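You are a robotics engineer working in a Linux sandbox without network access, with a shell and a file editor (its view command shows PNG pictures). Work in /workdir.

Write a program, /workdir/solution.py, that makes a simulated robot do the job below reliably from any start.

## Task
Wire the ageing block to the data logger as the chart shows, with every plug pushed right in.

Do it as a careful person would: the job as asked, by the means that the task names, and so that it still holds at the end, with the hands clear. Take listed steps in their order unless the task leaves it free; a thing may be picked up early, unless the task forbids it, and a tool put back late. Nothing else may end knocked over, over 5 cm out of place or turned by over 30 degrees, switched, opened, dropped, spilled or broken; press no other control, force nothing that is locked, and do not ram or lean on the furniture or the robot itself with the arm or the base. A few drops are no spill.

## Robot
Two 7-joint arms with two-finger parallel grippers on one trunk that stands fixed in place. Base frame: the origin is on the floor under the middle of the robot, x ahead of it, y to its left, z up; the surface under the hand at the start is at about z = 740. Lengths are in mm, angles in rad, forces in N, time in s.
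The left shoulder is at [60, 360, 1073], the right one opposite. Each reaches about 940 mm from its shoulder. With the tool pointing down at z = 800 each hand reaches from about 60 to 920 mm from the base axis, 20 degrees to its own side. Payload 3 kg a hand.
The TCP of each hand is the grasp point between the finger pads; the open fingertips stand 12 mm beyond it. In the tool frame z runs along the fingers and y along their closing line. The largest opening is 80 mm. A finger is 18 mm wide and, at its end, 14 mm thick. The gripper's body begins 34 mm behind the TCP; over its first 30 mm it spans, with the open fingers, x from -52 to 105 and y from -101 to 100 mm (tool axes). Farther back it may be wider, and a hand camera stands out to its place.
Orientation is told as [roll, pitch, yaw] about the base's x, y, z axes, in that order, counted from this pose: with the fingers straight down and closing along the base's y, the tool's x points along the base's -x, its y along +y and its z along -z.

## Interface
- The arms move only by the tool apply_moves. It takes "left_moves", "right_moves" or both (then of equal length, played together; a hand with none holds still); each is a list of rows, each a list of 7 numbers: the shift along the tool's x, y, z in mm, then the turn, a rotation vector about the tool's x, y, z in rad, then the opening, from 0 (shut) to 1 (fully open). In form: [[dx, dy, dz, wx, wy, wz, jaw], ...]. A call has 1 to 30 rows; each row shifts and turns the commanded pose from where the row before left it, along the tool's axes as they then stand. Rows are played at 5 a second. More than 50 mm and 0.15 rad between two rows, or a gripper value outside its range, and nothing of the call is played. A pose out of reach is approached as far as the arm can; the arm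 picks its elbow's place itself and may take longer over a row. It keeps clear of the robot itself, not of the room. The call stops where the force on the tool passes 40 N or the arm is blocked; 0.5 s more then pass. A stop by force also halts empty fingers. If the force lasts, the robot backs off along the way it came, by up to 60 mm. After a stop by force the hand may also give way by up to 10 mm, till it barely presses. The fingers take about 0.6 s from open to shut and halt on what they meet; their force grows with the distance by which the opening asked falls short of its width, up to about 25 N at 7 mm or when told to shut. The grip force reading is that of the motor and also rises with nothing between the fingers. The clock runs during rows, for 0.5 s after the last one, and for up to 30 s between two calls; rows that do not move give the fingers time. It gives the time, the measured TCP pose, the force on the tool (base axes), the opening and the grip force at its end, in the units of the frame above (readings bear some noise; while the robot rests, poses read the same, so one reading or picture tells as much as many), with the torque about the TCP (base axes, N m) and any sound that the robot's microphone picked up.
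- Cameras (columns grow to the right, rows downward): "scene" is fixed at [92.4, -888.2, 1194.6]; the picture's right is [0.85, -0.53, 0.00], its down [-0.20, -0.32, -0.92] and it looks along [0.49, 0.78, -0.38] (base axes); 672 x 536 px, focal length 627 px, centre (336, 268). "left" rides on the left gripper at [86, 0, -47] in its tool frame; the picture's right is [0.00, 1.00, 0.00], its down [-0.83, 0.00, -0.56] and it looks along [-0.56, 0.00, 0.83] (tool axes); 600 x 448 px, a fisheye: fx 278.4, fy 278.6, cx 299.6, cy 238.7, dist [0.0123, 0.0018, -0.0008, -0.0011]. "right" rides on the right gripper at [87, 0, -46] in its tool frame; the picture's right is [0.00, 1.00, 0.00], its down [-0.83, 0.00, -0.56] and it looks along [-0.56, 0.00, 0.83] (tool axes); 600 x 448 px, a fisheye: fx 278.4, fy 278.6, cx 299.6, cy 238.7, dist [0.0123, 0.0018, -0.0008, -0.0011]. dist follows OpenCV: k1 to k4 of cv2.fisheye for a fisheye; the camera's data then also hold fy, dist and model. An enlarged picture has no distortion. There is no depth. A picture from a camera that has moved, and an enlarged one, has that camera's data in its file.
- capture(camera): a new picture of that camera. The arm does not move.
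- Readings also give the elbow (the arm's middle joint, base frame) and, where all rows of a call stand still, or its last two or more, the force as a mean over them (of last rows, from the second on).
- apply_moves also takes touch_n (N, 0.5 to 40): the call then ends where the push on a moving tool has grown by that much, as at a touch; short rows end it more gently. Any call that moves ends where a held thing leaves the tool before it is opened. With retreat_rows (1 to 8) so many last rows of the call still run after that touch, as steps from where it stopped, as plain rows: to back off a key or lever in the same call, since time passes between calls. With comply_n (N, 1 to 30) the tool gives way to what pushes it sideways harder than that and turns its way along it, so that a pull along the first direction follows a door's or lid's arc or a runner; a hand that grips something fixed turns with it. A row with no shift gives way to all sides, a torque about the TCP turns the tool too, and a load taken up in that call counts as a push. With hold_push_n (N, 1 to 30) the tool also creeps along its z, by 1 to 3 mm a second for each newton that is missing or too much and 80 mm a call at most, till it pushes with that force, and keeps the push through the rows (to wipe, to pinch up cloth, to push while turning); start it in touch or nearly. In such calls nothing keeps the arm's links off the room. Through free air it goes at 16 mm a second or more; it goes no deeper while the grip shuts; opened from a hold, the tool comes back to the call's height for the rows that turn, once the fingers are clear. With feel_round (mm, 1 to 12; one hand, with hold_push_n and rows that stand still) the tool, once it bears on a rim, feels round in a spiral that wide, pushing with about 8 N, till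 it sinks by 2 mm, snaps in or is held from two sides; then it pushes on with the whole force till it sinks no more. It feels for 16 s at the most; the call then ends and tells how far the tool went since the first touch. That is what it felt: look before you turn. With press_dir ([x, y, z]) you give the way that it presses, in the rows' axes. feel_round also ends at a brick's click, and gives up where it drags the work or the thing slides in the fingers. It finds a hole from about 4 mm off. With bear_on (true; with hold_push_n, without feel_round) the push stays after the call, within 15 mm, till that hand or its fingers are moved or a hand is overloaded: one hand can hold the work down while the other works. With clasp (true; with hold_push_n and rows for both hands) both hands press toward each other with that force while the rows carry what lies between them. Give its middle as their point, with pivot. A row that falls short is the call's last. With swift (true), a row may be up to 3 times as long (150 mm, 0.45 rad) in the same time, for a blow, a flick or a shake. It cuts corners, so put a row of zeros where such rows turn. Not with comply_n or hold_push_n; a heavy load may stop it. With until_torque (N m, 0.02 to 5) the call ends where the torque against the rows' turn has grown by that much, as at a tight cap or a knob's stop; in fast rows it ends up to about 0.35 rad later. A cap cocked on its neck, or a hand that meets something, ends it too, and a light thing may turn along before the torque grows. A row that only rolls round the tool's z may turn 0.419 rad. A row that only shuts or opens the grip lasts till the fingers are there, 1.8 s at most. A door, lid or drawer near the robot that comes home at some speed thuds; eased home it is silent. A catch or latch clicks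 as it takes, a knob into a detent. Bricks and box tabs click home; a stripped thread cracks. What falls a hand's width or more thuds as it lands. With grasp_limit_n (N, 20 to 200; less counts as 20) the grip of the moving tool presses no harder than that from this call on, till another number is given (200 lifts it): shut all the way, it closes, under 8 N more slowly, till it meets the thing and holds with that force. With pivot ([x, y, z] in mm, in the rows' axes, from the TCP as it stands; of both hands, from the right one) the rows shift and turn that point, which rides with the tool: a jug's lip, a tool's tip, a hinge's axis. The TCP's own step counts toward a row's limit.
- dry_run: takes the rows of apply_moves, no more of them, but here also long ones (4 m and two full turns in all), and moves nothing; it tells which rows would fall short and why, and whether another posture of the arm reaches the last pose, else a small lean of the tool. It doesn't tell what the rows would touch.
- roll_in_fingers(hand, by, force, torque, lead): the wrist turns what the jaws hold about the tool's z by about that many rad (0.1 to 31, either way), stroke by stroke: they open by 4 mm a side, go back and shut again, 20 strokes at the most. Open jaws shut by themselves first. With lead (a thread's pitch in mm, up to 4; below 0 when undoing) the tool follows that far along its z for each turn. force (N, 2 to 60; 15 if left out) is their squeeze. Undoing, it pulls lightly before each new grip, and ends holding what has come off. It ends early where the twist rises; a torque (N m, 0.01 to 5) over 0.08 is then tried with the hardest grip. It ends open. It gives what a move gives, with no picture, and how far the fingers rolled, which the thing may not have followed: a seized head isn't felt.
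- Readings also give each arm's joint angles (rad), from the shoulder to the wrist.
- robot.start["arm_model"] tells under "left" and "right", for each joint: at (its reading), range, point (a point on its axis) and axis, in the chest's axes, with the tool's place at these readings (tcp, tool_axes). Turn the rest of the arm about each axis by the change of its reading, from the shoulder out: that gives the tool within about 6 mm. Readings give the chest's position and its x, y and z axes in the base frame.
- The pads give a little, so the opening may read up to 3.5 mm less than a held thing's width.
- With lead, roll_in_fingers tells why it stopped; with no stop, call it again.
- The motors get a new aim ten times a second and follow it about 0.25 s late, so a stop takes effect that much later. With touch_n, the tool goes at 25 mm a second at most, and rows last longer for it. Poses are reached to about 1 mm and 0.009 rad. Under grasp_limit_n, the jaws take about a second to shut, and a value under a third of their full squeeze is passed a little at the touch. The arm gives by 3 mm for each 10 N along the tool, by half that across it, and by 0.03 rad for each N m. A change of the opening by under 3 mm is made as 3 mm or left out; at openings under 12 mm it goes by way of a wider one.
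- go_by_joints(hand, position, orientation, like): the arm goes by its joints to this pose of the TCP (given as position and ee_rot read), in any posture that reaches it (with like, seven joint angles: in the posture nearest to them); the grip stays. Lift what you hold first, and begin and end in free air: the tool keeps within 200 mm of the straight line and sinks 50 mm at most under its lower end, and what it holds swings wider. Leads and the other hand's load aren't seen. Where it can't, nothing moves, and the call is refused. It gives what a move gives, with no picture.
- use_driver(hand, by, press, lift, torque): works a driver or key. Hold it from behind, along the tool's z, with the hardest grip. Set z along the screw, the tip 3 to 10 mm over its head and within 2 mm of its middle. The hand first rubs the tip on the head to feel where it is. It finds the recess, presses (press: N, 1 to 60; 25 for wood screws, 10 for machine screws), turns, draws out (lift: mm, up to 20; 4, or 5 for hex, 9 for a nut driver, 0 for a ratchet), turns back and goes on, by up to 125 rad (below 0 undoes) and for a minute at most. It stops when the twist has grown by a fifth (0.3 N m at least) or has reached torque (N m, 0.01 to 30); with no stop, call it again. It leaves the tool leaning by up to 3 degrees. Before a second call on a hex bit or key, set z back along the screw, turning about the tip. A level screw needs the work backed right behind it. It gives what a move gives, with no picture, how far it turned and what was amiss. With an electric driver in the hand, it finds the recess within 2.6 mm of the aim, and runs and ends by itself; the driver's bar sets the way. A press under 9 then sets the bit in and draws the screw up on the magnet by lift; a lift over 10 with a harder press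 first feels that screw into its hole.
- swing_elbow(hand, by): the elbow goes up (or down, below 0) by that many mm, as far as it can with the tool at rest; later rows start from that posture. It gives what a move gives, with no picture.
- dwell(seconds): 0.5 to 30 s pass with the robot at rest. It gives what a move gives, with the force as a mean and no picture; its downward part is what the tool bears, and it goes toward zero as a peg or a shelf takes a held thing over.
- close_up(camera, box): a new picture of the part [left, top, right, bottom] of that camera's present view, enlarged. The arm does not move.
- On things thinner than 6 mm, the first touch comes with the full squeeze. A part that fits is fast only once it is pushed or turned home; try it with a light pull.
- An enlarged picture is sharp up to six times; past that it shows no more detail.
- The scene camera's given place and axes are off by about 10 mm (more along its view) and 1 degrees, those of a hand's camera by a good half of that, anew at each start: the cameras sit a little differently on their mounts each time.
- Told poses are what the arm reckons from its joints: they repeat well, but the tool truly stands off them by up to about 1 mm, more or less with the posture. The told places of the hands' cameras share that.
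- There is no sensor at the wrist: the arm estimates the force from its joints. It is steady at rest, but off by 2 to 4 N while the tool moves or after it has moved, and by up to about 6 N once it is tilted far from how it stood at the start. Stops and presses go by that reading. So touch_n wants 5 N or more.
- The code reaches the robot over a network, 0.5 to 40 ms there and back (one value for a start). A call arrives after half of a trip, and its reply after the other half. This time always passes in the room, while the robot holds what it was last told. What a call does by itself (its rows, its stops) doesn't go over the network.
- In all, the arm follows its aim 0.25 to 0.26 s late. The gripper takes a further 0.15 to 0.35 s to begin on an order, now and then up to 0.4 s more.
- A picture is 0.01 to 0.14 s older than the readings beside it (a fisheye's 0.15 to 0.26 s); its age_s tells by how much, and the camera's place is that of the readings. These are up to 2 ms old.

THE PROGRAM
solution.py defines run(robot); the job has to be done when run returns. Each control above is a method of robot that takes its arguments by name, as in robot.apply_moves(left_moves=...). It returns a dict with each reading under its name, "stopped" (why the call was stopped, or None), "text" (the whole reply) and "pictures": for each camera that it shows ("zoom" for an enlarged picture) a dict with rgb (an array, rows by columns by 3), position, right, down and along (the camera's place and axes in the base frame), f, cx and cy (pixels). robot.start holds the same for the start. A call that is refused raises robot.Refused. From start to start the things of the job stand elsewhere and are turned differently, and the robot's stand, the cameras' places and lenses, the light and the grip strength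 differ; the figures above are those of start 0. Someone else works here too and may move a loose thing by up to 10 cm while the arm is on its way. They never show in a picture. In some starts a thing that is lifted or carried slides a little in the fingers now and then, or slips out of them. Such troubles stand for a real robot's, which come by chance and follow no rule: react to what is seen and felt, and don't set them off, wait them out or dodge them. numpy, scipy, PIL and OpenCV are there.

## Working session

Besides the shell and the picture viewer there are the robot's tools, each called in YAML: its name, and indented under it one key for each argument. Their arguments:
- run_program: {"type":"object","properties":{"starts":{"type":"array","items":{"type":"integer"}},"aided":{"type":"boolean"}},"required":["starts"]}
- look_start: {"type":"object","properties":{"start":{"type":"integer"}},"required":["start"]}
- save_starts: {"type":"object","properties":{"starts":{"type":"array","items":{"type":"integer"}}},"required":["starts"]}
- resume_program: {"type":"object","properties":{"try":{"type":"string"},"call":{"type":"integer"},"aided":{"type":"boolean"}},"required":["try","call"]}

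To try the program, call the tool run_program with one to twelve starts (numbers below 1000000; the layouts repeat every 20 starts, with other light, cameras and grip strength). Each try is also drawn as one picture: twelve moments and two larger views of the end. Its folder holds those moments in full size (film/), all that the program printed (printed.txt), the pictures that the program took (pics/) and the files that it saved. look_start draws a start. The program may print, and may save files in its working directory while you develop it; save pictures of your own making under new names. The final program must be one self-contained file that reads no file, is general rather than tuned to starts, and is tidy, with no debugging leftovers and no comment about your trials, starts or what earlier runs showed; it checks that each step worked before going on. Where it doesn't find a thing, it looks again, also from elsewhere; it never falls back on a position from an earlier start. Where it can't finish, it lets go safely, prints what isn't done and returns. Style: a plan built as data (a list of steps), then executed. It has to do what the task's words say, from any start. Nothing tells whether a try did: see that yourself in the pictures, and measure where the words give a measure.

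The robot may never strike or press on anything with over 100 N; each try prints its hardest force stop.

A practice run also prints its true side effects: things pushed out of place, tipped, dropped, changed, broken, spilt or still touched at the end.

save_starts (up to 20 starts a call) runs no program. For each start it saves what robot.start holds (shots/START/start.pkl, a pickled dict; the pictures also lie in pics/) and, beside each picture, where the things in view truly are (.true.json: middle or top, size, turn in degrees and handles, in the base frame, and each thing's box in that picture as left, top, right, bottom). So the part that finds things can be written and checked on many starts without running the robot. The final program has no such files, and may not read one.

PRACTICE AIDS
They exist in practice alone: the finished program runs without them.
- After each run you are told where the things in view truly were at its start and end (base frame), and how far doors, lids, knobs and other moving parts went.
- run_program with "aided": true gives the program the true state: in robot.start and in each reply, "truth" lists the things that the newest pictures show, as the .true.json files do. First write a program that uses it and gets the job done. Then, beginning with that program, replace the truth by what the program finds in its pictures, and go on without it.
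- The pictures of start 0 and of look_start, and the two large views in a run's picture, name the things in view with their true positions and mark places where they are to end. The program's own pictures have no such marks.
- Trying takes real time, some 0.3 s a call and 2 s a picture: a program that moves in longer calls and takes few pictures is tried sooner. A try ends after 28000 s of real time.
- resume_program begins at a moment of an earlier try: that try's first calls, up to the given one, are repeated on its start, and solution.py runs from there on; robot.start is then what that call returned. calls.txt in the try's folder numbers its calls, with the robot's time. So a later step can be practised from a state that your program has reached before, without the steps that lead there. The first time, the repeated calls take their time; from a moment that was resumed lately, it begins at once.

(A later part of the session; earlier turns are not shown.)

```bash
cd /workdir && sed -n 1,520p core.py
```

```text
"""Wire the ageing block to the data logger as the wiring chart shows.

Lengths are in mm and angles in degrees unless a name says otherwise.  A heading
is a direction on the table: 0 is straight ahead of the robot, 90 to its left.
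"""
from collections import deque
from dataclasses import dataclass, replace
from itertools import islice, product

import cv2
import numpy as np
from scipy.optimize import least_squares
from scipy.spatial.transform import Rotation

TABLE = 740.0
UP = np.array([0.0, 0.0, 1.0])

# Each lead's colour as a share of the table top's red, green and blue.
COLOURS = {"red": (0.98, 0.31, 0.28), "yellow": (1.52, 1.18, 0.32), "green": (0.29, 0.68, 0.41),
           "blue": (0.34, 0.64, 1.13), "black": (0.26, 0.25, 0.26)}

BOX_WIDTH, BOX_DEPTH, BOX_HEIGHT = 210.0, 120.0, 100.0
SOCKET_HEIGHT, SOCKET_PITCH = 45.0, 40.0

PLUG_LENGTH, PLUG_WIDTH, PLUG_HEIGHT = 34.0, 22.0, 13.0
PIN_LENGTH, RELIEF_LENGTH = 15.0, 7.0

PAD_THICKNESS = 8.45
PAD_TIP_EDGE = np.array([8.5, 0.0, 11.5])  # the pads' edge that the camera sees, tool frame


class Trouble(Exception):
    """A step did not work; the message says what was seen or felt."""


# ---------------------------------------------------------------- geometry

def ahead(heading):
    return np.array([np.cos(np.radians(heading)), np.sin(np.radians(heading)), 0.0])


def leftward(heading):
    return ahead(heading + 90.0)


def bearing(vector):
    return float(np.degrees(np.arctan2(vector[1], vector[0])))


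def wrap(angle):
    return (angle + 180.0) % 360.0 - 180.0


def at_height(point, height):
    """The point that lies `height` above the table, over `point`."""
    return np.array([point[0], point[1], TABLE + height])


def body_axes(heading, pitch=0.0):
    """Columns: forward, left and up of a thing whose nose is raised by `pitch`."""
    angles = np.stack(np.broadcast_arrays(heading, -np.asarray(pitch)), axis=-1)
    return Rotation.from_euler("ZY", angles, degrees=True).as_matrix()


def tool_axes(yaw=0.0, lean=0.0, roll=0.0):
    """Fingers down, tipped toward `yaw` by `lean` and to its left by `roll`; the camera trails behind them."""
    return Rotation.from_euler("ZXY", [yaw, roll, -lean], degrees=True).as_matrix() @ np.diag([-1.0, 1.0, -1.0])


@dataclass
class Solid:
    """A cuboid: its centre, its axes as columns and its half sizes along them."""
    centre: np.ndarray
    axes: np.ndarray
    half: np.ndarray

    @classmethod
    def spanning(cls, origin, axes, low, high):
        low, high = np.array(low, float), np.array(high, float)
        return cls(origin + axes @ (low + high) / 2, axes, (high - low) / 2)

    def corners(self, margin=0.0):
        return self.centre + np.array(list(product((-1, 1), repeat=3))) * (self.half + margin) @ self.axes.T


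def least_gap(ours, theirs):
    """The smallest gap between two sets of cuboids; negative where they overlap."""
    (centre_a, axes_a, half_a), (centre_b, axes_b, half_b) = (
        [np.array([getattr(solid, part) for solid in solids]) for part in ("centre", "axes", "half")]
        for solids in zip(*product(ours, theirs)))
    rows_a, rows_b = axes_a.transpose(0, 2, 1), axes_b.transpose(0, 2, 1)
    crossed = np.cross(rows_a[:, :, None], rows_b[:, None]).reshape(-1, 9, 3)
    lines = np.concatenate([rows_a, rows_b, crossed], axis=1)
    apart = (np.abs(lines @ (centre_a - centre_b)[..., None]) - np.abs(lines @ axes_a) @ half_a[..., None]
             - np.abs(lines @ axes_b) @ half_b[..., None])[..., 0]
    length = np.linalg.norm(lines, axis=-1)
    return float(np.where(length > 1e-3, apart / np.maximum(length, 1e-3), -np.inf).max(axis=1).min())


# ---------------------------------------------------------------- pictures

class View:
    """A picture with its camera.

    `tool` is the hand's position and axes at the time.  `mount` tells how the camera differs
    from its told data: a shift, a turn and a change of focal length.
    """

    def __init__(self, picture, tool=None, mount=np.zeros(7)):
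        self.picture, self.tool = picture, tool
        self.rgb = picture["rgb"]
        told = np.array([picture[name] for name in ("right", "down", "along")], float)
        self.position = np.array(picture["position"], float) + mount[:3] @ told
        self.axes = Rotation.from_rotvec(mount[3:6]).as_matrix() @ told
        self.axes[:2] *= 1.0 + mount[6]
        self.focal = np.array([picture["f"], picture.get("fy", picture["f"])])
        self.centre = np.array([picture["cx"], picture["cy"]]) - 0.5
        self.bend = [*picture["dist"][::-1], 1.0] if picture.get("model") == "fisheye" else None

    def remounted(self, mount):
        return View(self.picture, self.tool, mount)

    def project(self, points):
        local = (np.asarray(points, float) - self.position) @ self.axes.T
        if self.bend is None:
            gain = 1.0 / np.maximum(local[..., 2], 1e-3)
        else:
            radius = np.hypot(local[..., 0], local[..., 1]) + 1e-9
            angle = np.arctan2(radius, local[..., 2])
            gain = angle * np.polyval(self.bend, angle ** 2) / radius
        return self.centre + self.focal * local[..., :2] * gain[..., None]

    def shows(self, points):
        """Which points fall inside the picture."""
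        pixels = self.project(points)
        inside = ((pixels > 1) & (pixels < np.array(self.rgb.shape[1::-1]) - 2)).all(-1)
        return inside & (np.linalg.norm((pixels - self.centre) / self.focal, axis=-1) < 1.03
                         if self.bend else True)

    def sample(self, points, image=None):
        """The picture, or an image made from it, at a two-dimensional array of points."""
        image = self.rgb if image is None else image
        return cv2.remap(image.astype(np.float32), self.project(points).astype(np.float32), None, cv2.INTER_LINEAR)

    def covered(self, solids):
        """An image that is 1 where the cuboids stand."""
        image, shares = np.zeros(self.rgb.shape[:2], np.uint8), np.linspace(0, 1, 7)[:, None, None, None]
        for solid in solids:
            corners = solid.corners(2.0)
            points = shares * corners[:, None] + (1 - shares) * corners
            if ((points - self.position) @ self.axes[2]).min() > 0:
                cv2.fillConvexPoly(image, cv2.convexHull(np.int32(self.project(points).reshape(-1, 2))), 1)
        return image

    def miss(self, point, pixel):
        """How far, in mm across the line of sight, `point` is from where it was seen."""
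        distance = np.linalg.norm(np.asarray(point) - self.position, axis=-1)
        return (self.project(point) - pixel) / self.focal * distance[..., None]


def grid(middle, across, down, width, height, scale):
    """The points of a flat rectangle, `scale` of them to the mm, as rows by columns."""
    columns, rows = (
        (np.arange(count) - (count - 1) / 2) / scale
        for count in (round(width * scale), round(height * scale)))
    return middle + columns[None, :, None] * across + rows[:, None, None] * down


def grey(image):
    return image.mean(axis=-1, dtype=np.float32)


def best_match(image, template):
    """(score, offset): where `template` fits best, in pixels from the image's middle."""
    checks = np.indices(image.shape).sum(axis=0) % 2  # keeps blank areas from scoring by chance
    scores = cv2.matchTemplate(image + checks.astype(np.float32), template, cv2.TM_CCOEFF_NORMED)
    _, score, _, (column, row) = cv2.minMaxLoc(scores)
    if not (0 < row < scores.shape[0] - 1 and 0 < column < scores.shape[1] - 1):
        return 0.0, np.zeros(2)
    peak = [index + vertex(*line) for index, line in (
        (column, scores[row, column - 1:column + 2]), (row, scores[row - 1:row + 2, column]))]
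    return score, peak - (np.array(scores.shape[::-1]) - 1) / 2


def vertex(before, peak, after):
    """Where a parabola through three samples peaks, counted from the middle one."""
    return 0.5 * (before - after) / np.minimum(before - 2 * peak + after, -1e-9)


def spot(view, point, across, down, template, scale, reach):
    """(score, point): where a flat pattern is, on its plane and within `reach` of `point`."""
    width, height = np.array(template.shape[::-1]) / scale + 2 * reach
    image = grey(view.sample(grid(point, across, down, width, height, scale)))
    score, (right, below) = best_match(image, template)
    return score, point + (right * across + below * down) / scale


def sweep(view, pattern, scale, planes, margins):
    """(score, point, heading): the plane, of (point, heading, down) ones, that shows `pattern` best."""
    best = (0.0, None, 0.0)
    for point, heading, down in planes:
        score, seen = spot(view, point, -leftward(heading), down, pattern, scale, np.array(margins))
        if score > best[0]:
            best = (score, seen, heading)
    return best


def shrunk(image, factor):
    return cv2.resize(image.astype(np.float32), None, fx=factor, fy=factor, interpolation=cv2.INTER_AREA)


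# ---------------------------------------------------------------- the two boxes

FACE_SCALE = 3.0    # pixels to the mm in patterns of a box's face
SWEEP_SCALE = 0.7   # the same while searching for a box
LABEL_RISE = 25.0   # from a socket up to the middle of its label
FACE_RISE = 12.0    # and to the middle of the strip that holds both


def socket_pattern(shades):
    """One pitch of a socket row; `shades` are the greys of face, plate and holes."""
    points = grid(np.zeros(2), np.array([1, 0]), np.array([0, 1]), SOCKET_PITCH, 28, 4 * FACE_SCALE)
    side, rise = np.abs(points[..., 0]), np.abs(points[..., 1])
    face, plate, hole = shades
    image = np.select([np.hypot(side - 5.5, rise) < 2.8, (side < 16) & (rise < 11)], [hole, plate], face)
    return cv2.GaussianBlur(shrunk(image, 0.25), (0, 0), 0.4 * FACE_SCALE)


@dataclass
class Box:
    """The ageing block or the logger; `middle` is its third socket, `heading` points into it."""
    name: str
    sockets: str
    shades: tuple
    clutter: float = 0.0            # height of the things on its lid
    middle: np.ndarray = None
    heading: float = 0.0
    face: np.ndarray = None         # how its sockets and labels look

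    def socket(self, label):
        return self.middle + (2 - self.sockets.index(label)) * SOCKET_PITCH * leftward(self.heading)

    def seat(self, label, colour=None, gap=0.0):
        """A plug on a socket's axis, its body `gap` from the face."""
        return Plug(colour, self.socket(label) - (PLUG_LENGTH / 2 + gap) * ahead(self.heading), self.heading)

    @property
    def centre(self):
        return self.middle + BOX_DEPTH / 2 * ahead(self.heading)

    def placed(self, x, y, heading, height=TABLE + SOCKET_HEIGHT):
        return replace(self, middle=np.array([x, y, height]), heading=heading)

    def stroke_poses(self, hand, side, left, length):
        """(start, end) for the ways to give a wall a stroke of the shut fingers, the smoothest first.

        The stroke goes `side` degrees to the left of the box's heading and passes `left` of its centre.
        """
        way, reach = self.heading + side, (BOX_WIDTH if side % 180 else BOX_DEPTH) / 2
        tips_first = 18, 77, (way, 30.0, 0.0), 0.2
        hooked = 18, 86, (self.heading, 12.0, 0.0), 0.0
        edgewise = 11.5, 94, (self.heading - 90 * hand.side, 0.0, 10.0 * hand.side), 0.0
        styles = {0: [tips_first], 90: [tips_first, edgewise], 180: [hooked], -90: [edgewise]}
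        for margin, height, angles, climb in styles[side]:
            start = Pose(at_height(self.centre + left * leftward(way) - (reach + margin) * ahead(way), height), *angles)
            yield start, start.shifted((length + 9) * ahead(way) + climb * length * UP)

    def pushed(self, side, left, length):
        """Where a short stroke leaves it."""
        turn = -length * left / (left ** 2 + (135.0 if side % 180 else 90.0) ** 2)
        centre = self.centre + (length + turn * left) * ahead(self.heading + side)
        heading = self.heading + np.degrees(turn)
        return self.placed(*(centre - BOX_DEPTH / 2 * ahead(heading))[:2], heading)

    def solids(self):
        """The casing, and the things on its lid, which stand back from its edges."""
        foot, axes, side = at_height(self.middle, 0), body_axes(self.heading), BOX_WIDTH / 2
        return [Solid.spanning(foot, axes, (0, -side, 0), (BOX_DEPTH, side, BOX_HEIGHT)),
                Solid.spanning(foot, axes, (30, 8 - side, 0), (BOX_DEPTH - 10, side - 8, BOX_HEIGHT + self.clutter))]

    def learn_face(self, view):
        self.face = grey(view.sample(grid(self.middle + FACE_RISE * UP, -leftward(self.heading), -UP,
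                                          5 * SOCKET_PITCH, 52, FACE_SCALE)))

    def label_pattern(self, label):
        cell = np.hsplit(self.face, 5)[self.sockets.index(label)]
        margin = round(5 * FACE_SCALE)
        return cell[:round(26 * FACE_SCALE), margin:-margin]

    def marks(self):
        """(socket, rise, pattern) for everything on the face that can be spotted."""
        plate = socket_pattern(self.shades)
        for label in self.sockets:
            yield label, 0.0, plate
            if self.face is not None:
                yield label, LABEL_RISE, self.label_pattern(label)


def sightings(box, view, reach):
    """(socket, rise, pixel) for each plate and label that the picture shows clearly."""
    found = []
    for label, rise, pattern in box.marks():
        point = box.socket(label) + rise * UP
        if view.shows(point):
            score, seen = spot(view, point, -leftward(box.heading), -UP, pattern, FACE_SCALE, reach)
            if score > 0.8:
                found.append((label, rise, view.project(seen)))
    return found


def mark_misses(box, view, seen):
    points = np.array([box.socket(label) + rise * UP for label, rise, _ in seen])
    return view.miss(points, np.array([pixel for *_, pixel in seen]))


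def refine_box(box, view, reaches=(9.0, 4.0), least=4):
    """The box as this picture shows it, near where it is thought to be; None if it isn't there."""
    for reach in reaches:
        seen = sightings(box, view, reach)
        if len(seen) < least:
            return None
        guess = np.array([*box.middle[:2], box.heading, TABLE + SOCKET_HEIGHT])

        def misses(values):
            return np.r_[mark_misses(box.placed(*values), view, seen).ravel(),
                         (values - guess) * [0.02, 0.02, 0.12, 0.1]]

        box = box.placed(*least_squares(misses, guess, loss="soft_l1", f_scale=0.3).x)
    agree = np.linalg.norm(mark_misses(box, view, seen), axis=1) < 0.8
    labels = sum(agrees and rise > 0 for agrees, (_, rise, _) in zip(agree, seen))  # plates all look alike
    return box if agree.sum() >= max(least, 0.7 * len(seen)) and (box.face is None or labels >= 3) else None


def search_box(box, view):
    """The box, wherever on the bench this picture shows it; None if it doesn't."""
    pattern, rise = (np.tile(socket_pattern(box.shades), 5), 0.0) if box.face is None else (box.face, FACE_RISE)
    pattern = shrunk(pattern, SWEEP_SCALE / FACE_SCALE)
    point, heading = at_height((660, 0), SOCKET_HEIGHT + rise), 0.0
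    for depths, turns, breadth in ((range(-240, 241, 12), range(-36, 37, 6), 350),
                                   (range(-16, 17, 4), range(-6, 7, 2), 15)):
        planes = [(point + [depth, 0, 0], heading + turn, -UP) for depth, turn in product(depths, turns)]
        _, point, heading = sweep(view, pattern, SWEEP_SCALE, planes, (breadth, 12))
        if point is None:
            return None
    return refine_box(box.placed(*point[:2], heading, point[2] - rise), view, least=5 if box.face is None else 4)


# ---------------------------------------------------------------- the hand cameras

def pad_corners(view, opening):
    """(point, pixel) for the outer tip corner of each finger pad; None if they don't stand out."""
    position, axes = view.tool
    scale, found = 4.0, []
    for side in (-1, 1):
        pattern = np.ones((16 * 4, 9 * 4), np.float32)
        pattern[4 * 4:, :5 * 4] = 0
        corner = position + axes @ (PAD_TIP_EDGE + [0, side * (opening / 2 + PAD_THICKNESS), 0])
        outward, down = side * axes[:, 1], -axes[:, 2]
        to_middle = 4 * down - 0.5 * outward
        score, seen = spot(view, corner + to_middle, outward, down,
                           cv2.GaussianBlur(pattern, (0, 0), 1.5), scale, 32)
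        shown = grey(view.sample(grid(seen, outward, down, 9, 16, scale)))
        if score < 0.8 or np.median(shown[pattern == 0]) > 0.6 * np.median(shown[pattern == 1]):
            return None
        found.append((corner, view.project(seen - to_middle)))
    return found


def fit_mount(pad_view, pads, face_views, boxes):
    """(mount, boxes, error): the camera's seat that explains both the pads and the socket rows.

    `face_views` holds (view, sightings of each box).
    """
    def unpack(values):
        places = values[7:].reshape(-1, 3)
        return values[:7], [box.placed(*place) for box, place in zip(boxes, places)]

    def misses(values):
        mount, placed = unpack(values)
        parts = [3.0 * pad_view.remounted(mount).miss(*map(np.array, zip(*pads))).ravel(),
                 mount * np.repeat([0.01, 10.0, 5.0], [3, 3, 1])]
        for view, seen in face_views:
            parts += [mark_misses(box, view.remounted(mount), marks).ravel()
                      for box, marks in zip(placed, seen) if marks]
        return np.concatenate(parts)

    guess = np.concatenate([np.zeros(7), *[[*box.middle[:2], box.heading] for box in boxes]])
    result = least_squares(misses, guess, x_scale="jac")
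    return *unpack(result.x), float(np.sqrt(np.mean(result.fun ** 2)))


# ---------------------------------------------------------------- the chart

CHART_WIDTH, CHART_HEIGHT, CHART_RISE, CHART_TILT = 420.0, 300.0, 251.0, 20.0
CHART_ROWS = -54.0 + 43.4 * np.arange(5)    # down from the board's middle
SWATCH_SIDE, GLYPH_SIDE = 107.0, 155.0      # to either side of it


@dataclass
class Chart:
    middle: np.ndarray
    heading: float

    @property
    def axes(self):
        return body_axes(self.heading, -CHART_TILT)

    def patch(self, view, left, down, width, height):
        _, across, up = self.axes.T
        return view.sample(grid(self.middle + left * across - down * up, -across, -up, width, height, 2.0))

    def solids(self):
        """The board and its foot."""
        board = np.array([3.0, CHART_WIDTH / 2, CHART_HEIGHT / 2])
        return [Solid(self.middle, self.axes, board),
                Solid.spanning(at_height(self.middle, 0), body_axes(self.heading), (-88, -125, 0), (74, 125, 10))]


def find_chart(view, near):
    """The chart that stands within some 15 cm of `near`; None if the picture doesn't show it."""
    points = grid(np.zeros(2), np.array([1, 0]), np.array([0, 1]), CHART_WIDTH, CHART_HEIGHT, 1.0)
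    side = np.abs(points[..., 0])
    off_row = np.abs(points[..., 1, None] - CHART_ROWS).min(axis=-1)
    ink = np.select([points[..., 1] < -111, (np.abs(side - SWATCH_SIDE) < 15) & (off_row < 9),
                     (np.abs(side - 70) < 24) & (off_row < 3), (np.abs(side - GLYPH_SIDE) < 12) & (off_row < 15),
                     (side < 38) & (off_row < 8)], [80, 100, 100, 60, 55], 0)
    point, heading = at_height(near, CHART_RISE), 0.0
    for depths, turns, margins, scale in ((range(-150, 151, 15), range(-24, 25, 8), (200, 30), 0.2),
                                          (range(-16, 17, 4), range(-6, 7, 2), (20, 20), 0.5)):
        planes = [(point + [depth, 0, 0], heading + turn, -body_axes(heading + turn, -CHART_TILT)[:, 2])
                  for depth, turn in product(depths, turns)]
        score, point, heading = sweep(view, shrunk(-ink, scale), scale, planes, margins)
        if point is None:
            return None
    return Chart(point, heading) if score > 0.5 else None


def glyph(image):
    """The character in the middle of a grey picture, brought to a standard size."""
    ink = np.abs(image - np.median(image))
    count, parts, boxes, _ = cv2.connectedComponentsWithStats(np.uint8(ink > 0.45 * np.percentile(ink, 99)))
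    if count < 2:
        return np.zeros(32 * 32)
    left, top, width, height, _ = boxes[1 + boxes[1:, 4].argmax()]
    gain = 26.0 / height
    shift = [[gain, 0, 15.5 - gain * (left + (width - 1) / 2)], [0, gain, 15.5 - gain * (top + (height - 1) / 2)]]
    shape = cv2.GaussianBlur(cv2.warpAffine(ink, np.array(shift), (32, 32)), (0, 0), 1.0).ravel()
    return (shape - shape.mean()) / (shape.std() * 32)


def pair_off(likeness, names, least):
    """One name for each row of `likeness`; None unless each is that row's own clear best."""
    best = likeness.argmax(axis=1)
    if len(set(best)) < len(names) or likeness.max(axis=1).min() < least:
        return None
    return [names[index] for index in best]


def read_chart(chart, view, boxes):
    """{colour: (cell, channel)}; the characters are read by comparing them with the boxes' labels."""
    swatches = [np.median(chart.patch(view, SWATCH_SIDE, down, 20, 10), axis=(0, 1))
                / np.median(chart.patch(view, SWATCH_SIDE, down + 21, 20, 10), axis=(0, 1)) for down in CHART_ROWS]
    seen, known = (np.array(shades) / np.linalg.norm(shades, axis=1, keepdims=True)
                   for shades in (swatches, list(COLOURS.values())))
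    columns = [pair_off(seen @ known.T, list(COLOURS), 0.95)]
    for box, left in zip(boxes, (GLYPH_SIDE, -GLYPH_SIDE)):
        seen = np.array([glyph(grey(chart.patch(view, left, down, 56, 43))) for down in CHART_ROWS])
        known = np.array([glyph(box.label_pattern(label)) for label in box.sockets])
        columns.append(pair_off(seen @ known.T, box.sockets, 0.7))
    if None in columns:
        return None
    return {colour: (cell, channel) for colour, cell, channel in zip(*columns)}


# ---------------------------------------------------------------- plugs and cords

PLUG_HALF = np.array([PLUG_LENGTH, PLUG_WIDTH, PLUG_HEIGHT]) / 2
PLUG_ROUNDING = 1.2

# Points along a cuboid's twelve edges, as (edge direction, the two faces that meet, share of the way).
EDGE_WAYS, EDGE_SIDES, EDGE_SHARES = map(np.array, zip(*[
    (np.eye(3)[axis], np.insert(sides, axis, 0.0), share)
    for axis, count in enumerate((8, 8, 3)) for sides in product((-1.0, 1.0), repeat=2)
    for share in (np.arange(count) + 0.5) / count * 2 - 1]))


@dataclass
class Plug:
    """`centre` is the middle of the body; the pins point along `heading`."""
    colour: str
    centre: np.ndarray
    heading: float
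    pitch: float = 0.0
    on_side: bool = False

    @property
    def axes(self):
        return body_axes(self.heading, self.pitch)

    @property
    def half(self):
        return PLUG_HALF[[0, 2, 1]] if self.on_side else PLUG_HALF

    def lying(self, on_side=False):
        """The plug at the same place on the table, flat or on its side."""
        plug = replace(self, on_side=on_side)
        return replace(plug, centre=at_height(self.centre, plug.half[2]))

    def point(self, forward):
        return self.centre + forward * self.axes[:, 0]

    def solid(self):
        front, back = PLUG_LENGTH / 2 + PIN_LENGTH, PLUG_LENGTH / 2 + RELIEF_LENGTH
        return Solid.spanning(self.centre, self.axes, (-back, *-self.half[1:]), (front, *self.half[1:]))


def likeness(shades, colour):
    """From 0 to 1: how much each pixel, given as a share of the table's, looks like a lead's colour."""
    level = grey(shades)
    tint = shades - level[..., None]
```

```bash
cd /workdir && sed -n 520,1020p core.py
```

```text
    tint = shades - level[..., None]
    if colour == "black":
        strength = np.linalg.norm(tint, axis=-1) / (level + 0.1)
        return np.clip(-np.log(level + 1e-3) / np.log(4.0), 0, 1.6) * np.clip(1.3 - 3.0 * strength, 0, 1)
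    wanted = np.array(COLOURS[colour], np.float32) - np.mean(COLOURS[colour], dtype=np.float32)
    along = tint @ wanted / (wanted @ wanted)
    astray = np.linalg.norm(tint - along[..., None] * wanted, axis=-1) / np.linalg.norm(wanted)
    return np.clip(1.25 * (along - 1.5 * np.maximum(astray - 0.2 * along, 0)), 0, 1)


def outline_contrast(view, image, centres, axes, half, step):
    """For many places of a plug's body: how much `image` falls off across its outline."""
    inner = half - PLUG_ROUNDING
    points = (EDGE_SIDES + EDGE_SHARES[:, None] * EDGE_WAYS) * inner
    rays = points - np.einsum("nji,nj->ni", axes, view.position - centres)[:, None]
    outward = np.cross(EDGE_WAYS, rays)
    breadth = np.linalg.norm(outward, axis=-1, keepdims=True) + 1e-9
    outward *= np.sign((outward * EDGE_SIDES).sum(axis=-1, keepdims=True)) / breadth
    on_outline = (rays * EDGE_SIDES + EDGE_WAYS).prod(axis=-1) < 0
    weights = on_outline * breadth[..., 0] * (EDGE_WAYS @ (inner / [8, 8, 3]))
    inside, outside = (
        view.sample(centres[:, None] + (points + (PLUG_ROUNDING + off) * outward) @ axes.transpose(0, 2, 1), image)
        for off in (-step, step))
    return ((inside - outside) * weights).sum(axis=1) / weights.sum(axis=1)


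def fit_plug(view, image, guess, spread, stiffness=0.01):
    """(plug, contrast): the place near `guess` whose outline fits a likeness image best.

    `spread` tells how far off the guess may be: forward, left, up, in heading and in pitch.
    """
    spread, random = np.array(spread, float), np.random.default_rng(0)
    tries = random.uniform(-1.5, 1.5, (1500, 5))
    for step in (2.5, 2.0, 1.5, 1.0, 0.8, 0.7, 0.7):
        changes = tries * spread
        centres = guess.centre + changes[:, :3] @ guess.axes.T
        angles = changes[:, 3:] + [guess.heading, guess.pitch]
        contrast = outline_contrast(view, image, centres, body_axes(*angles.T), guess.half, step)
        order = np.argsort(stiffness * (tries[:, spread > 0] ** 2).sum(axis=1) - contrast)
        best = tries[order[:25]]
        ones, others = random.permutation(best, axis=0)[random.integers(25, size=375)], random.integers(25, size=375)
        tries = np.r_[best, np.tile(best, (15, 1)) + 0.6 * (ones - best[others])]
    first = order[0]
    plug = replace(guess, centre=centres[first], heading=wrap(angles[first, 0]), pitch=angles[first, 1])
    return plug, float(contrast[first])


def fit_lying(view, image, guess, spread, stiffness=0.01):
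    """The same for a plug on the table, which may lie flat or on its side."""
    flat, upright = (fit_plug(view, image, guess.lying(on_side), spread, stiffness) for on_side in (False, True))
    return flat if flat[1] > 0.9 * upright[1] else upright


def looks_solid(view, image, plug):
    """Whether a fitted plug has a clear outline, a plain top and an end, unlike a bundle of cords."""
    forward, left, up = plug.axes.T
    top = view.sample(grid(plug.centre + plug.half[2] * up, forward, left, *(2 * plug.half[:2] - [5, 4]), 1), image)
    beyond = view.sample(grid(plug.point(36), forward, left, 10, 16, 1), image).max(axis=0).min()
    outline = outline_contrast(view, image, plug.centre[None], plug.axes[None], plug.half, 2.2)[0]
    if plug.colour != "black":      # no shadow passes for it, so a part of it may be covered
        return outline > 0.25 and np.percentile(top, 35) > 0.5
    return outline > 0.24 and np.percentile(top, 10) > top.mean() - 0.3 > beyond


def reshaped(mask, *steps):
    """A mask after closing (size above 0) or opening (below 0) it with squares, step by step."""
    mask = np.pad(np.uint8(mask), 50)
    for size in steps:
        mask = cv2.morphologyEx(mask, cv2.MORPH_CLOSE if size > 0 else cv2.MORPH_OPEN, np.ones([abs(size)] * 2))
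    return mask[50:-50, 50:-50] > 0


def flat_grid(middle, width, scale):
    return grid(middle, np.array([1, 0, 0]), np.array([0, 1, 0]), width, width, scale)


def table_shade(view):
    """The colour of the table top in a picture that looks down on it."""
    points = flat_grid(at_height(view.position + [100, 0, 0], 0), 400, 0.2)
    colours = view.sample(points)[view.shows(points)]
    low, high = np.percentile(grey(colours), (55, 85))
    return np.median(colours[(grey(colours) >= low) & (grey(colours) <= high)], axis=0)


class TableMap:
    """The table as one picture shows it, laid out flat at a pixel to the mm."""

    def __init__(self, view, shade, solids, reach):
        self.view = view
        self.points = flat_grid(at_height(view.position, 3.0), 2 * reach, 1)
        self.shades = view.rgb.astype(np.float32) / shade
        self.flat = view.sample(self.points, self.shades)
        shown = view.shows(self.points)
        self.hidden = hidden = shown & (view.sample(self.points, view.covered(solids)) > 0)
        level = grey(self.flat)
        lit = cv2.blur(cv2.morphologyEx(level, cv2.MORPH_CLOSE, np.ones((45, 45))), (15, 15))
        self.tinted = np.linalg.norm(cv2.blur(self.flat - level[..., None], (3, 3)), axis=-1) > 0.12
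        plain = shown & ~self.tinted & (level > 0.42) & (level < 1.5) & (level > 0.6 * lit)
        self.top = reshaped(plain | hidden, 11, -41, 91) & shown & ~hidden
        self.bare = self.top & plain
        self.empty = self.bare | shown & ~hidden & ~self.top    # bare, or beyond the edge

    def at(self, layer, points):
        """A layer's values under some points; zero off the map."""
        pixels = np.round(np.asarray(points)[..., 1::-1] - self.points[0, 0, 1::-1]).astype(int)
        inside = ((pixels >= 0) & (pixels < len(layer))).all(axis=-1)
        return layer[tuple(np.moveaxis(np.clip(pixels, 0, len(layer) - 1), -1, 0))] * inside

    def plugs(self, colour):
        """The plugs of one colour that lie in view."""
        image, flat = likeness(self.shades, colour), likeness(self.flat, colour)
        blobs = (cv2.blur(flat, (13, 13)) - cv2.blur(flat, (41, 41))) * reshaped((flat > 0.45) & self.top, 5, -9)
        found = []
        for _ in range(10):
            _, strength, _, (column, row) = cv2.minMaxLoc(blobs)
            if strength < 0.12:
                break
            guess = Plug(colour, at_height(self.points[row, column], PLUG_HEIGHT / 2), 0.0)
            plug, _ = fit_lying(self.view, image, guess, (8, 8, 0, 62, 0), stiffness=0.0)
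            plug = max(plug, replace(plug, heading=wrap(plug.heading + 180)), key=lambda way: self.tail(image, way))
            if (all(np.linalg.norm(plug.centre - other.centre) > 12 for other in found) and self.tail(image, plug) > 0.5
                    and looks_solid(self.view, image, plug) and self.stands_alone(flat, plug)):
                found.append(plug)
            blobs[self.behind([Solid(plug.centre, plug.axes, plug.half + [3, 2, 0])])] = 0
            cv2.circle(blobs, (column, row), 9, 0, -1)
        return found

    def stands_alone(self, flat, plug):
        """Whether table surrounds a plug, and not more of its colour, as in a tangle or a dark gap."""
        body, near, far = (self.behind([Solid(plug.centre, plug.axes, plug.half + [margin, margin, 0])])
                           for margin in (0, 2, 9))
        ring = far & ~near & ~self.hidden
        return (ring.sum() > 0.5 * (far & ~near).sum() and self.top[ring].mean() > 0.7
                and flat[ring].mean() < flat[body].mean() - 0.3)

    def shadows(self, points):
        """Where points above the table appear on the map."""
        eye = self.view.position
        return eye + (points - eye) * (self.points[0, 0, 2] - eye[2]) / (points - eye)[..., 2:]

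    def behind(self, solids):
        """The part of the map that some cuboids hide."""
        mask = np.zeros(self.top.shape, np.uint8)
        for solid in solids:
            pixels = np.round(self.shadows(solid.corners(1.5)) - self.points[0, 0])[:, :2]
            cv2.fillConvexPoly(mask, cv2.convexHull(np.int32(pixels)), 1)
        return mask > 0

    def taken_by(self, plug):
        """The part of the map that a plug hides or shades."""
        body = plug.solid()
        return self.behind([body]) | self.behind([replace(body, half=body.half + [9, 9, 0])]) & ~self.tinted

    def outside(self, layer, middle, heading, length, width):
        """The area, in square mm, of a rectangle that a layer does not cover."""
        points = grid(middle, ahead(heading), leftward(heading), length, width, 0.5)
        return 4 * int((self.at(layer, points) == 0).sum())

    def tail(self, image, plug):
        """How clearly the dark sleeve and then the cord leave the plug's back."""
        forward, left, _ = plug.axes.T
        sleeve = self.view.sample(grid(plug.point(-21.5), forward, left, 3, 3, 1), grey(self.shades)).mean()
        cord = self.view.sample(grid(plug.point(-32), forward, left, 12, 9, 1), image).max(axis=0).mean()
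        return (cord + np.clip(1.3 - 1.5 * sleeve, 0, 1)) / 2

    def cord(self, plug):
        """(point, heading toward the plug) every 6 mm along its cord, as far as it can be followed.

        Where something hides the cord, it is taken to run straight on for a while.
        """
        image = cv2.blur(likeness(self.flat, plug.colour) * self.top, (3, 3))
        point, heading, course, seen, lost = self.shadows(plug.point(-26)), plug.heading, [], 0, 0.0
        turns, steps = np.arange(-40, 41, 4), np.arange(3, 19, 3)[:, None]
        weights = np.linspace(1.5, 0.5, 6) / 6
        while len(course) < 75 and lost < 4:
            ways = np.array([ahead(heading + turn) for turn in turns])
            probes = point - steps * ways[:, None]
            evidence, hidden = self.at(image, probes) @ weights, self.at(self.hidden, probes) @ weights
            best = np.argmax(evidence + 0.3 * hidden * (np.abs(turns) < 2) - 0.002 * np.abs(turns))
            point, heading = point - 6 * ways[best], heading + turns[best]
            course.append((at_height(point, 2.0), heading))
            if evidence[best] < 0.2:
                lost += 0.25 if hidden[best] > 0.3 else 1.0
            else:
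                seen, lost = len(course), 0.0
        return course[:seen]

    def under(self, course):
        """The part of the map that a cord hides."""
        return self.behind([Solid(point, body_axes(heading), np.array([5, 2.5, 2])) for point, heading in course])


# ---------------------------------------------------------------- the hands

FULL_OPENING = 80.0
ARM_SPAN = 700.0        # shoulder to wrist, a little short of stretched
WRIST_BACK = 207.0      # from the TCP
WRIST_MIDDLE, WRIST_TURN = 43.0, 142.0
ROW_TURN = 8.0
GIVE = 0.33             # mm for each newton
FELL_SHORT = "it fell short"
BEARING_DEPTH = 9.0     # the commanded pose lies about this far beyond a hand that bears on something
HOME_JOINTS = [-2.25, 1.37, 2.08, 2.7, -1.03, 1.6, 0.5]     # rad; from here the arm gets all over the bench

# The gripper as cuboids in the tool frame: palm, front box, camera and wrist.
HAND_PARTS = [((-21, -103, -118), (21, 103, -37)), ((-53, -18, -88), (-21, 18, -42)),
              ((21, -18, -90), (113, 18, -52)), ((-55, -55, -330), (55, 55, -118))]


@dataclass
class Pose:
    position: np.ndarray
    yaw: float = 0.0
    lean: float = 0.0
    roll: float = 0.0

    @property
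    def angles(self):
        return np.array([self.yaw, self.lean, self.roll])

    @property
    def axes(self):
        return tool_axes(*self.angles)

    def shifted(self, shift):
        return replace(self, position=self.position + shift)

    def backed(self, distance):
        return self.shifted(-distance * self.axes[:, 2])

    def at(self, height):
        return replace(self, position=at_height(self.position, height))

    def steps_to(self, goal, stride, turn=ROW_TURN):
        """Evenly spaced poses up to `goal`, itself included."""
        way, turns = goal.position - self.position, goal.angles - self.angles
        count = int(np.ceil(max(np.linalg.norm(way) / stride, np.abs(turns).sum() / turn, 1e-6)))
        parts = np.arange(1, count + 1) / count
        return [Pose(self.position + way * part, *self.angles + turns * part) for part in parts]

    def solids(self, opening):
        """The room that the gripper takes up at this pose."""
        tips, knuckles = opening / 2 + 14, opening / 2 + 27
        parts = HAND_PARTS + [((-9, -tips, -5), (9, tips, 12)), ((-11, -knuckles, -37), (11, knuckles, -14))]
        axes = self.axes
        return [Solid.spanning(self.position, axes, low, high) for low, high in parts]


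class Hand:
    """One arm with its gripper and camera."""

    def __init__(self, robot, name):
        self.robot, self.name = robot, name
        self.side = 1.0 if name == "left" else -1.0
        self.shoulder = np.array([60.0, 360.0 * self.side, 1073.0])
        self.mount = np.zeros(7)
        self.shade = None       # the table's colour to this camera
        self.opening = FULL_OPENING
        self.reply = robot.start
        self.aim = self.tool
        self.yaw = 0.0
        camera, (position, axes) = View(robot.start["pictures"][name]), self.tool
        self.tool_from_camera = camera.axes @ (position - camera.position), camera.axes @ axes

    def reading(self, name):
        return np.array(self.reply[f"{self.name}_{name}"], float)

    @property
    def tool(self):
        turn = Rotation.from_euler("xyz", self.reading("ee_rot")).as_matrix()
        return self.reading("position"), turn @ tool_axes()

    @property
    def width(self):
        return float(self.reading("gripper_width"))

    @property
    def pose(self):
        position, axes = self.aim
        yaw, roll, dip = Rotation.from_matrix(axes @ tool_axes()).as_euler("ZXY", degrees=True)
        return Pose(position, self.yaw + wrap(yaw - self.yaw), -dip, roll)

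    @property
    def home(self):
        return Pose(at_height((370, 470 * self.side), 280))

    def fitted(self, pose):
        """The pose with the yaw that the wrist can take; None if it is out of the arm's reach."""
        along = pose.axes[:, 2]
        way = pose.position - WRIST_BACK * along - self.shoulder
        span = np.hypot(way @ along, np.linalg.norm(np.cross(way, along)) - 88)
        middle = bearing(way) - WRIST_MIDDLE * self.side
        turn = wrap(pose.yaw - middle)
        return replace(pose, yaw=middle + turn) if 215 < span < ARM_SPAN and abs(turn) < WRIST_TURN else None

    def solids(self, pose, opening):
        """The room that the gripper and the forearm take up at a pose."""
        wrist = pose.position - WRIST_BACK * pose.axes[:, 2]
        return pose.solids(opening) + [Solid.spanning(wrist, body_axes(bearing(self.shoulder - wrist), 10),
                                                      (0, -75, -60), (350, 75, 70))]

    def rows(self, poses):
        (position, axes), rows = self.aim, []
        for pose in poses:
            turn = Rotation.from_matrix(axes.T @ pose.axes).as_rotvec()
            rows.append([*map(float, [*axes.T @ (pose.position - position), *turn]), self.opening / FULL_OPENING])
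            position, axes = pose.position, pose.axes
        return {f"{self.name}_moves": rows}

    def path(self, stations, *strides):
        legs = zip([self.pose, *stations], stations)
        return [pose for here, there in legs for pose in here.steps_to(there, *strides)]

    def manages(self, stations):
        """Whether the arm could go through the poses from where it is."""
        return "every row is in reach" in self.robot.dry_run(**self.rows(self.path(stations, 1000, 80)))["text"]

    def feel(self, *stations, stride=40.0, opening=None, settle=0, **options):
        """Go through the poses; returns why the arm stopped early, or None."""
        if opening is not None:
            self.opening = float(opening)
        poses = self.path(stations, stride) + [stations[-1]] * settle
        for first in range(0, len(poses), 30):
            batch = poses[first:first + 30]
            self.reply = self.robot.apply_moves(**self.rows(batch), **options)
            position, axes = self.tool
            self.yaw = min(batch[::-1], key=lambda pose: np.linalg.norm(pose.position - position)
                           + 100 * np.linalg.norm(pose.axes - axes)).yaw
            lag, twist = batch[-1].position - position, Rotation.from_matrix(axes.T @ batch[-1].axes).as_rotvec()
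            if self.reply["stopped"] or np.linalg.norm(lag) > 15 or np.linalg.norm(twist) > 0.1:
                self.aim = position, axes
                return self.reply["stopped"] or FELL_SHORT
            self.aim = position + lag / 2, axes @ Rotation.from_rotvec(twist / 2).as_matrix()
        return None

    def move(self, *stations, **options):
        stopped = self.feel(*stations, **options)
        if stopped:
            raise Trouble(f"the {self.name} arm stopped: {stopped}")

    def change_posture(self, joints, pose):
        """Go by the joints to a pose, in the posture nearest to `joints`."""
        turn = Rotation.from_matrix(pose.axes @ tool_axes()).as_euler("xyz")
        try:
            self.reply = self.robot.go_by_joints(hand=self.name, position=pose.position.tolist(),
                                                 orientation=turn.tolist(), like=list(joints))
            self.aim, self.yaw = self.tool, pose.yaw
        except self.robot.Refused as refusal:
            print(f"the {self.name} arm keeps its posture: {refusal}")

    def unwind(self):
        """At home: take up the usual posture again."""
        if np.abs(self.reading("joint angles") - HOME_JOINTS).max() > 1.0:
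            self.change_posture(HOME_JOINTS, self.home)

    def unlock(self):
        """Bend the elbow again if it has gone straight; rows cannot do that."""
        joints, inward = self.reading("joint angles"), ahead(bearing(self.shoulder - self.tool[0]))
        if joints[3] < 0.55:
            self.change_posture([*joints[:3].tolist(), 1.0, *joints[4:].tolist()],
                                replace(self.pose, position=self.tool[0] + 35 * inward + 15 * UP))

    def feel_for_hole(self, way):
        """Press lightly along `way` and feel round till what is held sinks in."""
        self.reply = self.robot.apply_moves(**self.rows([self.pose] * 2), hold_push_n=10, feel_round=12,
                                            press_dir=(way @ self.aim[1]).tolist())
        self.aim = self.tool

    def bear_down(self, force):
        """Press on what the fingers touch, and keep pressing while the other hand works."""
        self.reply = self.robot.apply_moves(**self.rows([self.pose] * 8), hold_push_n=force, bear_on=True,
                                            press_dir=(-UP @ self.aim[1]).tolist())
        position, axes = self.tool
        self.aim = position - BEARING_DEPTH * UP, axes

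    def eased(self, way):
        """The commanded pose at which the hand no longer pushes or pulls along `way`."""
        return self.pose.shifted(GIVE * (self.reading("force") @ way) * way)

    def heard(self, sound):
        return sound in self.reply.get("heard", "")

    def set_opening(self, opening):
        self.move(self.pose, opening=opening, settle=4)

    def fingers(self):
        position, axes = self.tool
        return [Solid(position + axes @ [0, side * (self.width / 2 + 14), -14], axes, np.array([11, 15, 26]))
                for side in (-1, 1)]

    def look(self, box=None):
        """A picture from the hand's camera, or an enlarged one of the part `box` of it."""
        if box is None:
            picture = self.robot.capture(camera=self.name)["pictures"][self.name]
        else:
            picture = self.robot.close_up(camera=self.name, box=box)["pictures"]["zoom"]
        camera = View(picture)
        offset, turn = self.tool_from_camera
        return View(picture, (camera.position + offset @ camera.axes, camera.axes.T @ turn), self.mount)


# ---------------------------------------------------------------- the bench

SAFE_HEIGHT = 165.0     # the fingers pass over both boxes

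# (x, y on the hand's own side, lean) from which a camera may see its dark pads against the light table.
PAD_PLACES = [(480, 310, -35), (440, 380, -35), (520, 260, -42), (460, 480, -25), (540, 420, -35), (420, 240, -40)]


class Bench:
    """What is known about the bench, and the skills that work on it."""

    def __init__(self, robot):
        self.hands = {name: Hand(robot, name) for name in ("left", "right")}
        self.block = Box("ageing block", "ABCDE", (160, 105, 30), clutter=21.0)
        self.logger = Box("data logger", "12345", (60, 160, 25))
        self.chart = None
        self.wiring = {}        # colour: (cell, channel)
        self.plugged = {}       # socket: colour
        self.lying = {}         # colour: its loose plugs, where they were last seen
        self.pad_places = deque(PAD_PLACES)
        self.refusal = robot.Refused

    @property
    def boxes(self):
        return self.block, self.logger

    @property
    def clock(self):
        return max(hand.reply["time_s"] for hand in self.hands.values())

    def box_of(self, socket):
        return self.block if socket in self.block.sockets else self.logger

    def seat(self, socket, colour=None, gap=0.0):
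        return self.box_of(socket).seat(socket, colour, gap)

    def remember(self, box):
        box = box.placed(*box.middle[:2], box.heading)
        if box.name == self.block.name:
            self.block = box
        else:
            self.logger = box

    # ------------------------------------------------------------ getting about

    def obstacles(self):
        solids = [solid for thing in (*self.boxes, self.chart)
                  if thing is not None and thing.middle is not None for solid in thing.solids()]
        return solids + [self.seat(socket, colour).solid() for socket, colour in self.plugged.items()]

    def clearance(self, poses, opening):
        obstacles = self.obstacles()
        return min(least_gap(pose.solids(opening), obstacles) for pose in poses) if obstacles else np.inf

    def route(self, hand, goal):
        """The stations to `goal`: straight if that is clear, else over the top of everything."""
        here = hand.pose
        raised = [pose.at(max(pose.position[2] - TABLE, SAFE_HEIGHT)) for pose in (here, goal)]
        drawn_back = [pose.shifted([-100, 0, 0]) for pose in raised]
        routes = [[goal], [*raised, goal], [raised[0], *drawn_back, raised[1], goal]]
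        enough = min(15.0, self.clearance([here, goal], FULL_OPENING) - 0.5)
        margins = (self.clearance(hand.path(route, 20), FULL_OPENING) for route in routes)
        return next((route for route, margin in zip(routes, margins) if margin >= enough), routes[-1])

    def other(self, hand):
        return self.hands["right" if hand.name == "left" else "left"]

    def park(self, hand):
        if np.linalg.norm(hand.pose.position - hand.home.position) > 20:
            if hand.feel(*self.route(hand, hand.home)) == FELL_SHORT:
                hand.feel(hand.pose.at(260))
                hand.change_posture(HOME_JOINTS, hand.home)
            if np.linalg.norm(hand.pose.position - hand.home.position) > 20:
                raise Trouble(f"the {hand.name} arm did not get home: {hand.reply['stopped'] or FELL_SHORT}")
            hand.unwind()

    def travel(self, hand, goal, **options):
        self.park(self.other(hand))
        hand.move(*self.route(hand, goal), **options)

    def manages(self, hand, first, *rest):
        """Whether a hand could travel to a pose and go on through others."""
        self.park(self.other(hand))
        return hand.manages([*self.route(hand, first), *rest])

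    def look_from(self, hand, pose, box=None, **options):
        self.travel(hand, pose, settle=2, **options)
        return hand.look(box)

    def facing(self, box):
        """A pose from which the camera sees a box's whole face, clear of the fingers."""
        return Pose(at_height(box.middle - 115 * ahead(box.heading), 150), box.heading, 28)

    # ------------------------------------------------------------ the survey

    def find_boxes(self, hand, boxes):
        for x, y, height in ((420, 0, 210), (380, 80, 250), (380, -120, 250), (500, 0, 270), (500, -200, 220)):
            view = self.look_from(hand, Pose(at_height((x, y), height), 0, 32))
            found = [search_box(box, view) for box in boxes]
            if None not in found:
```

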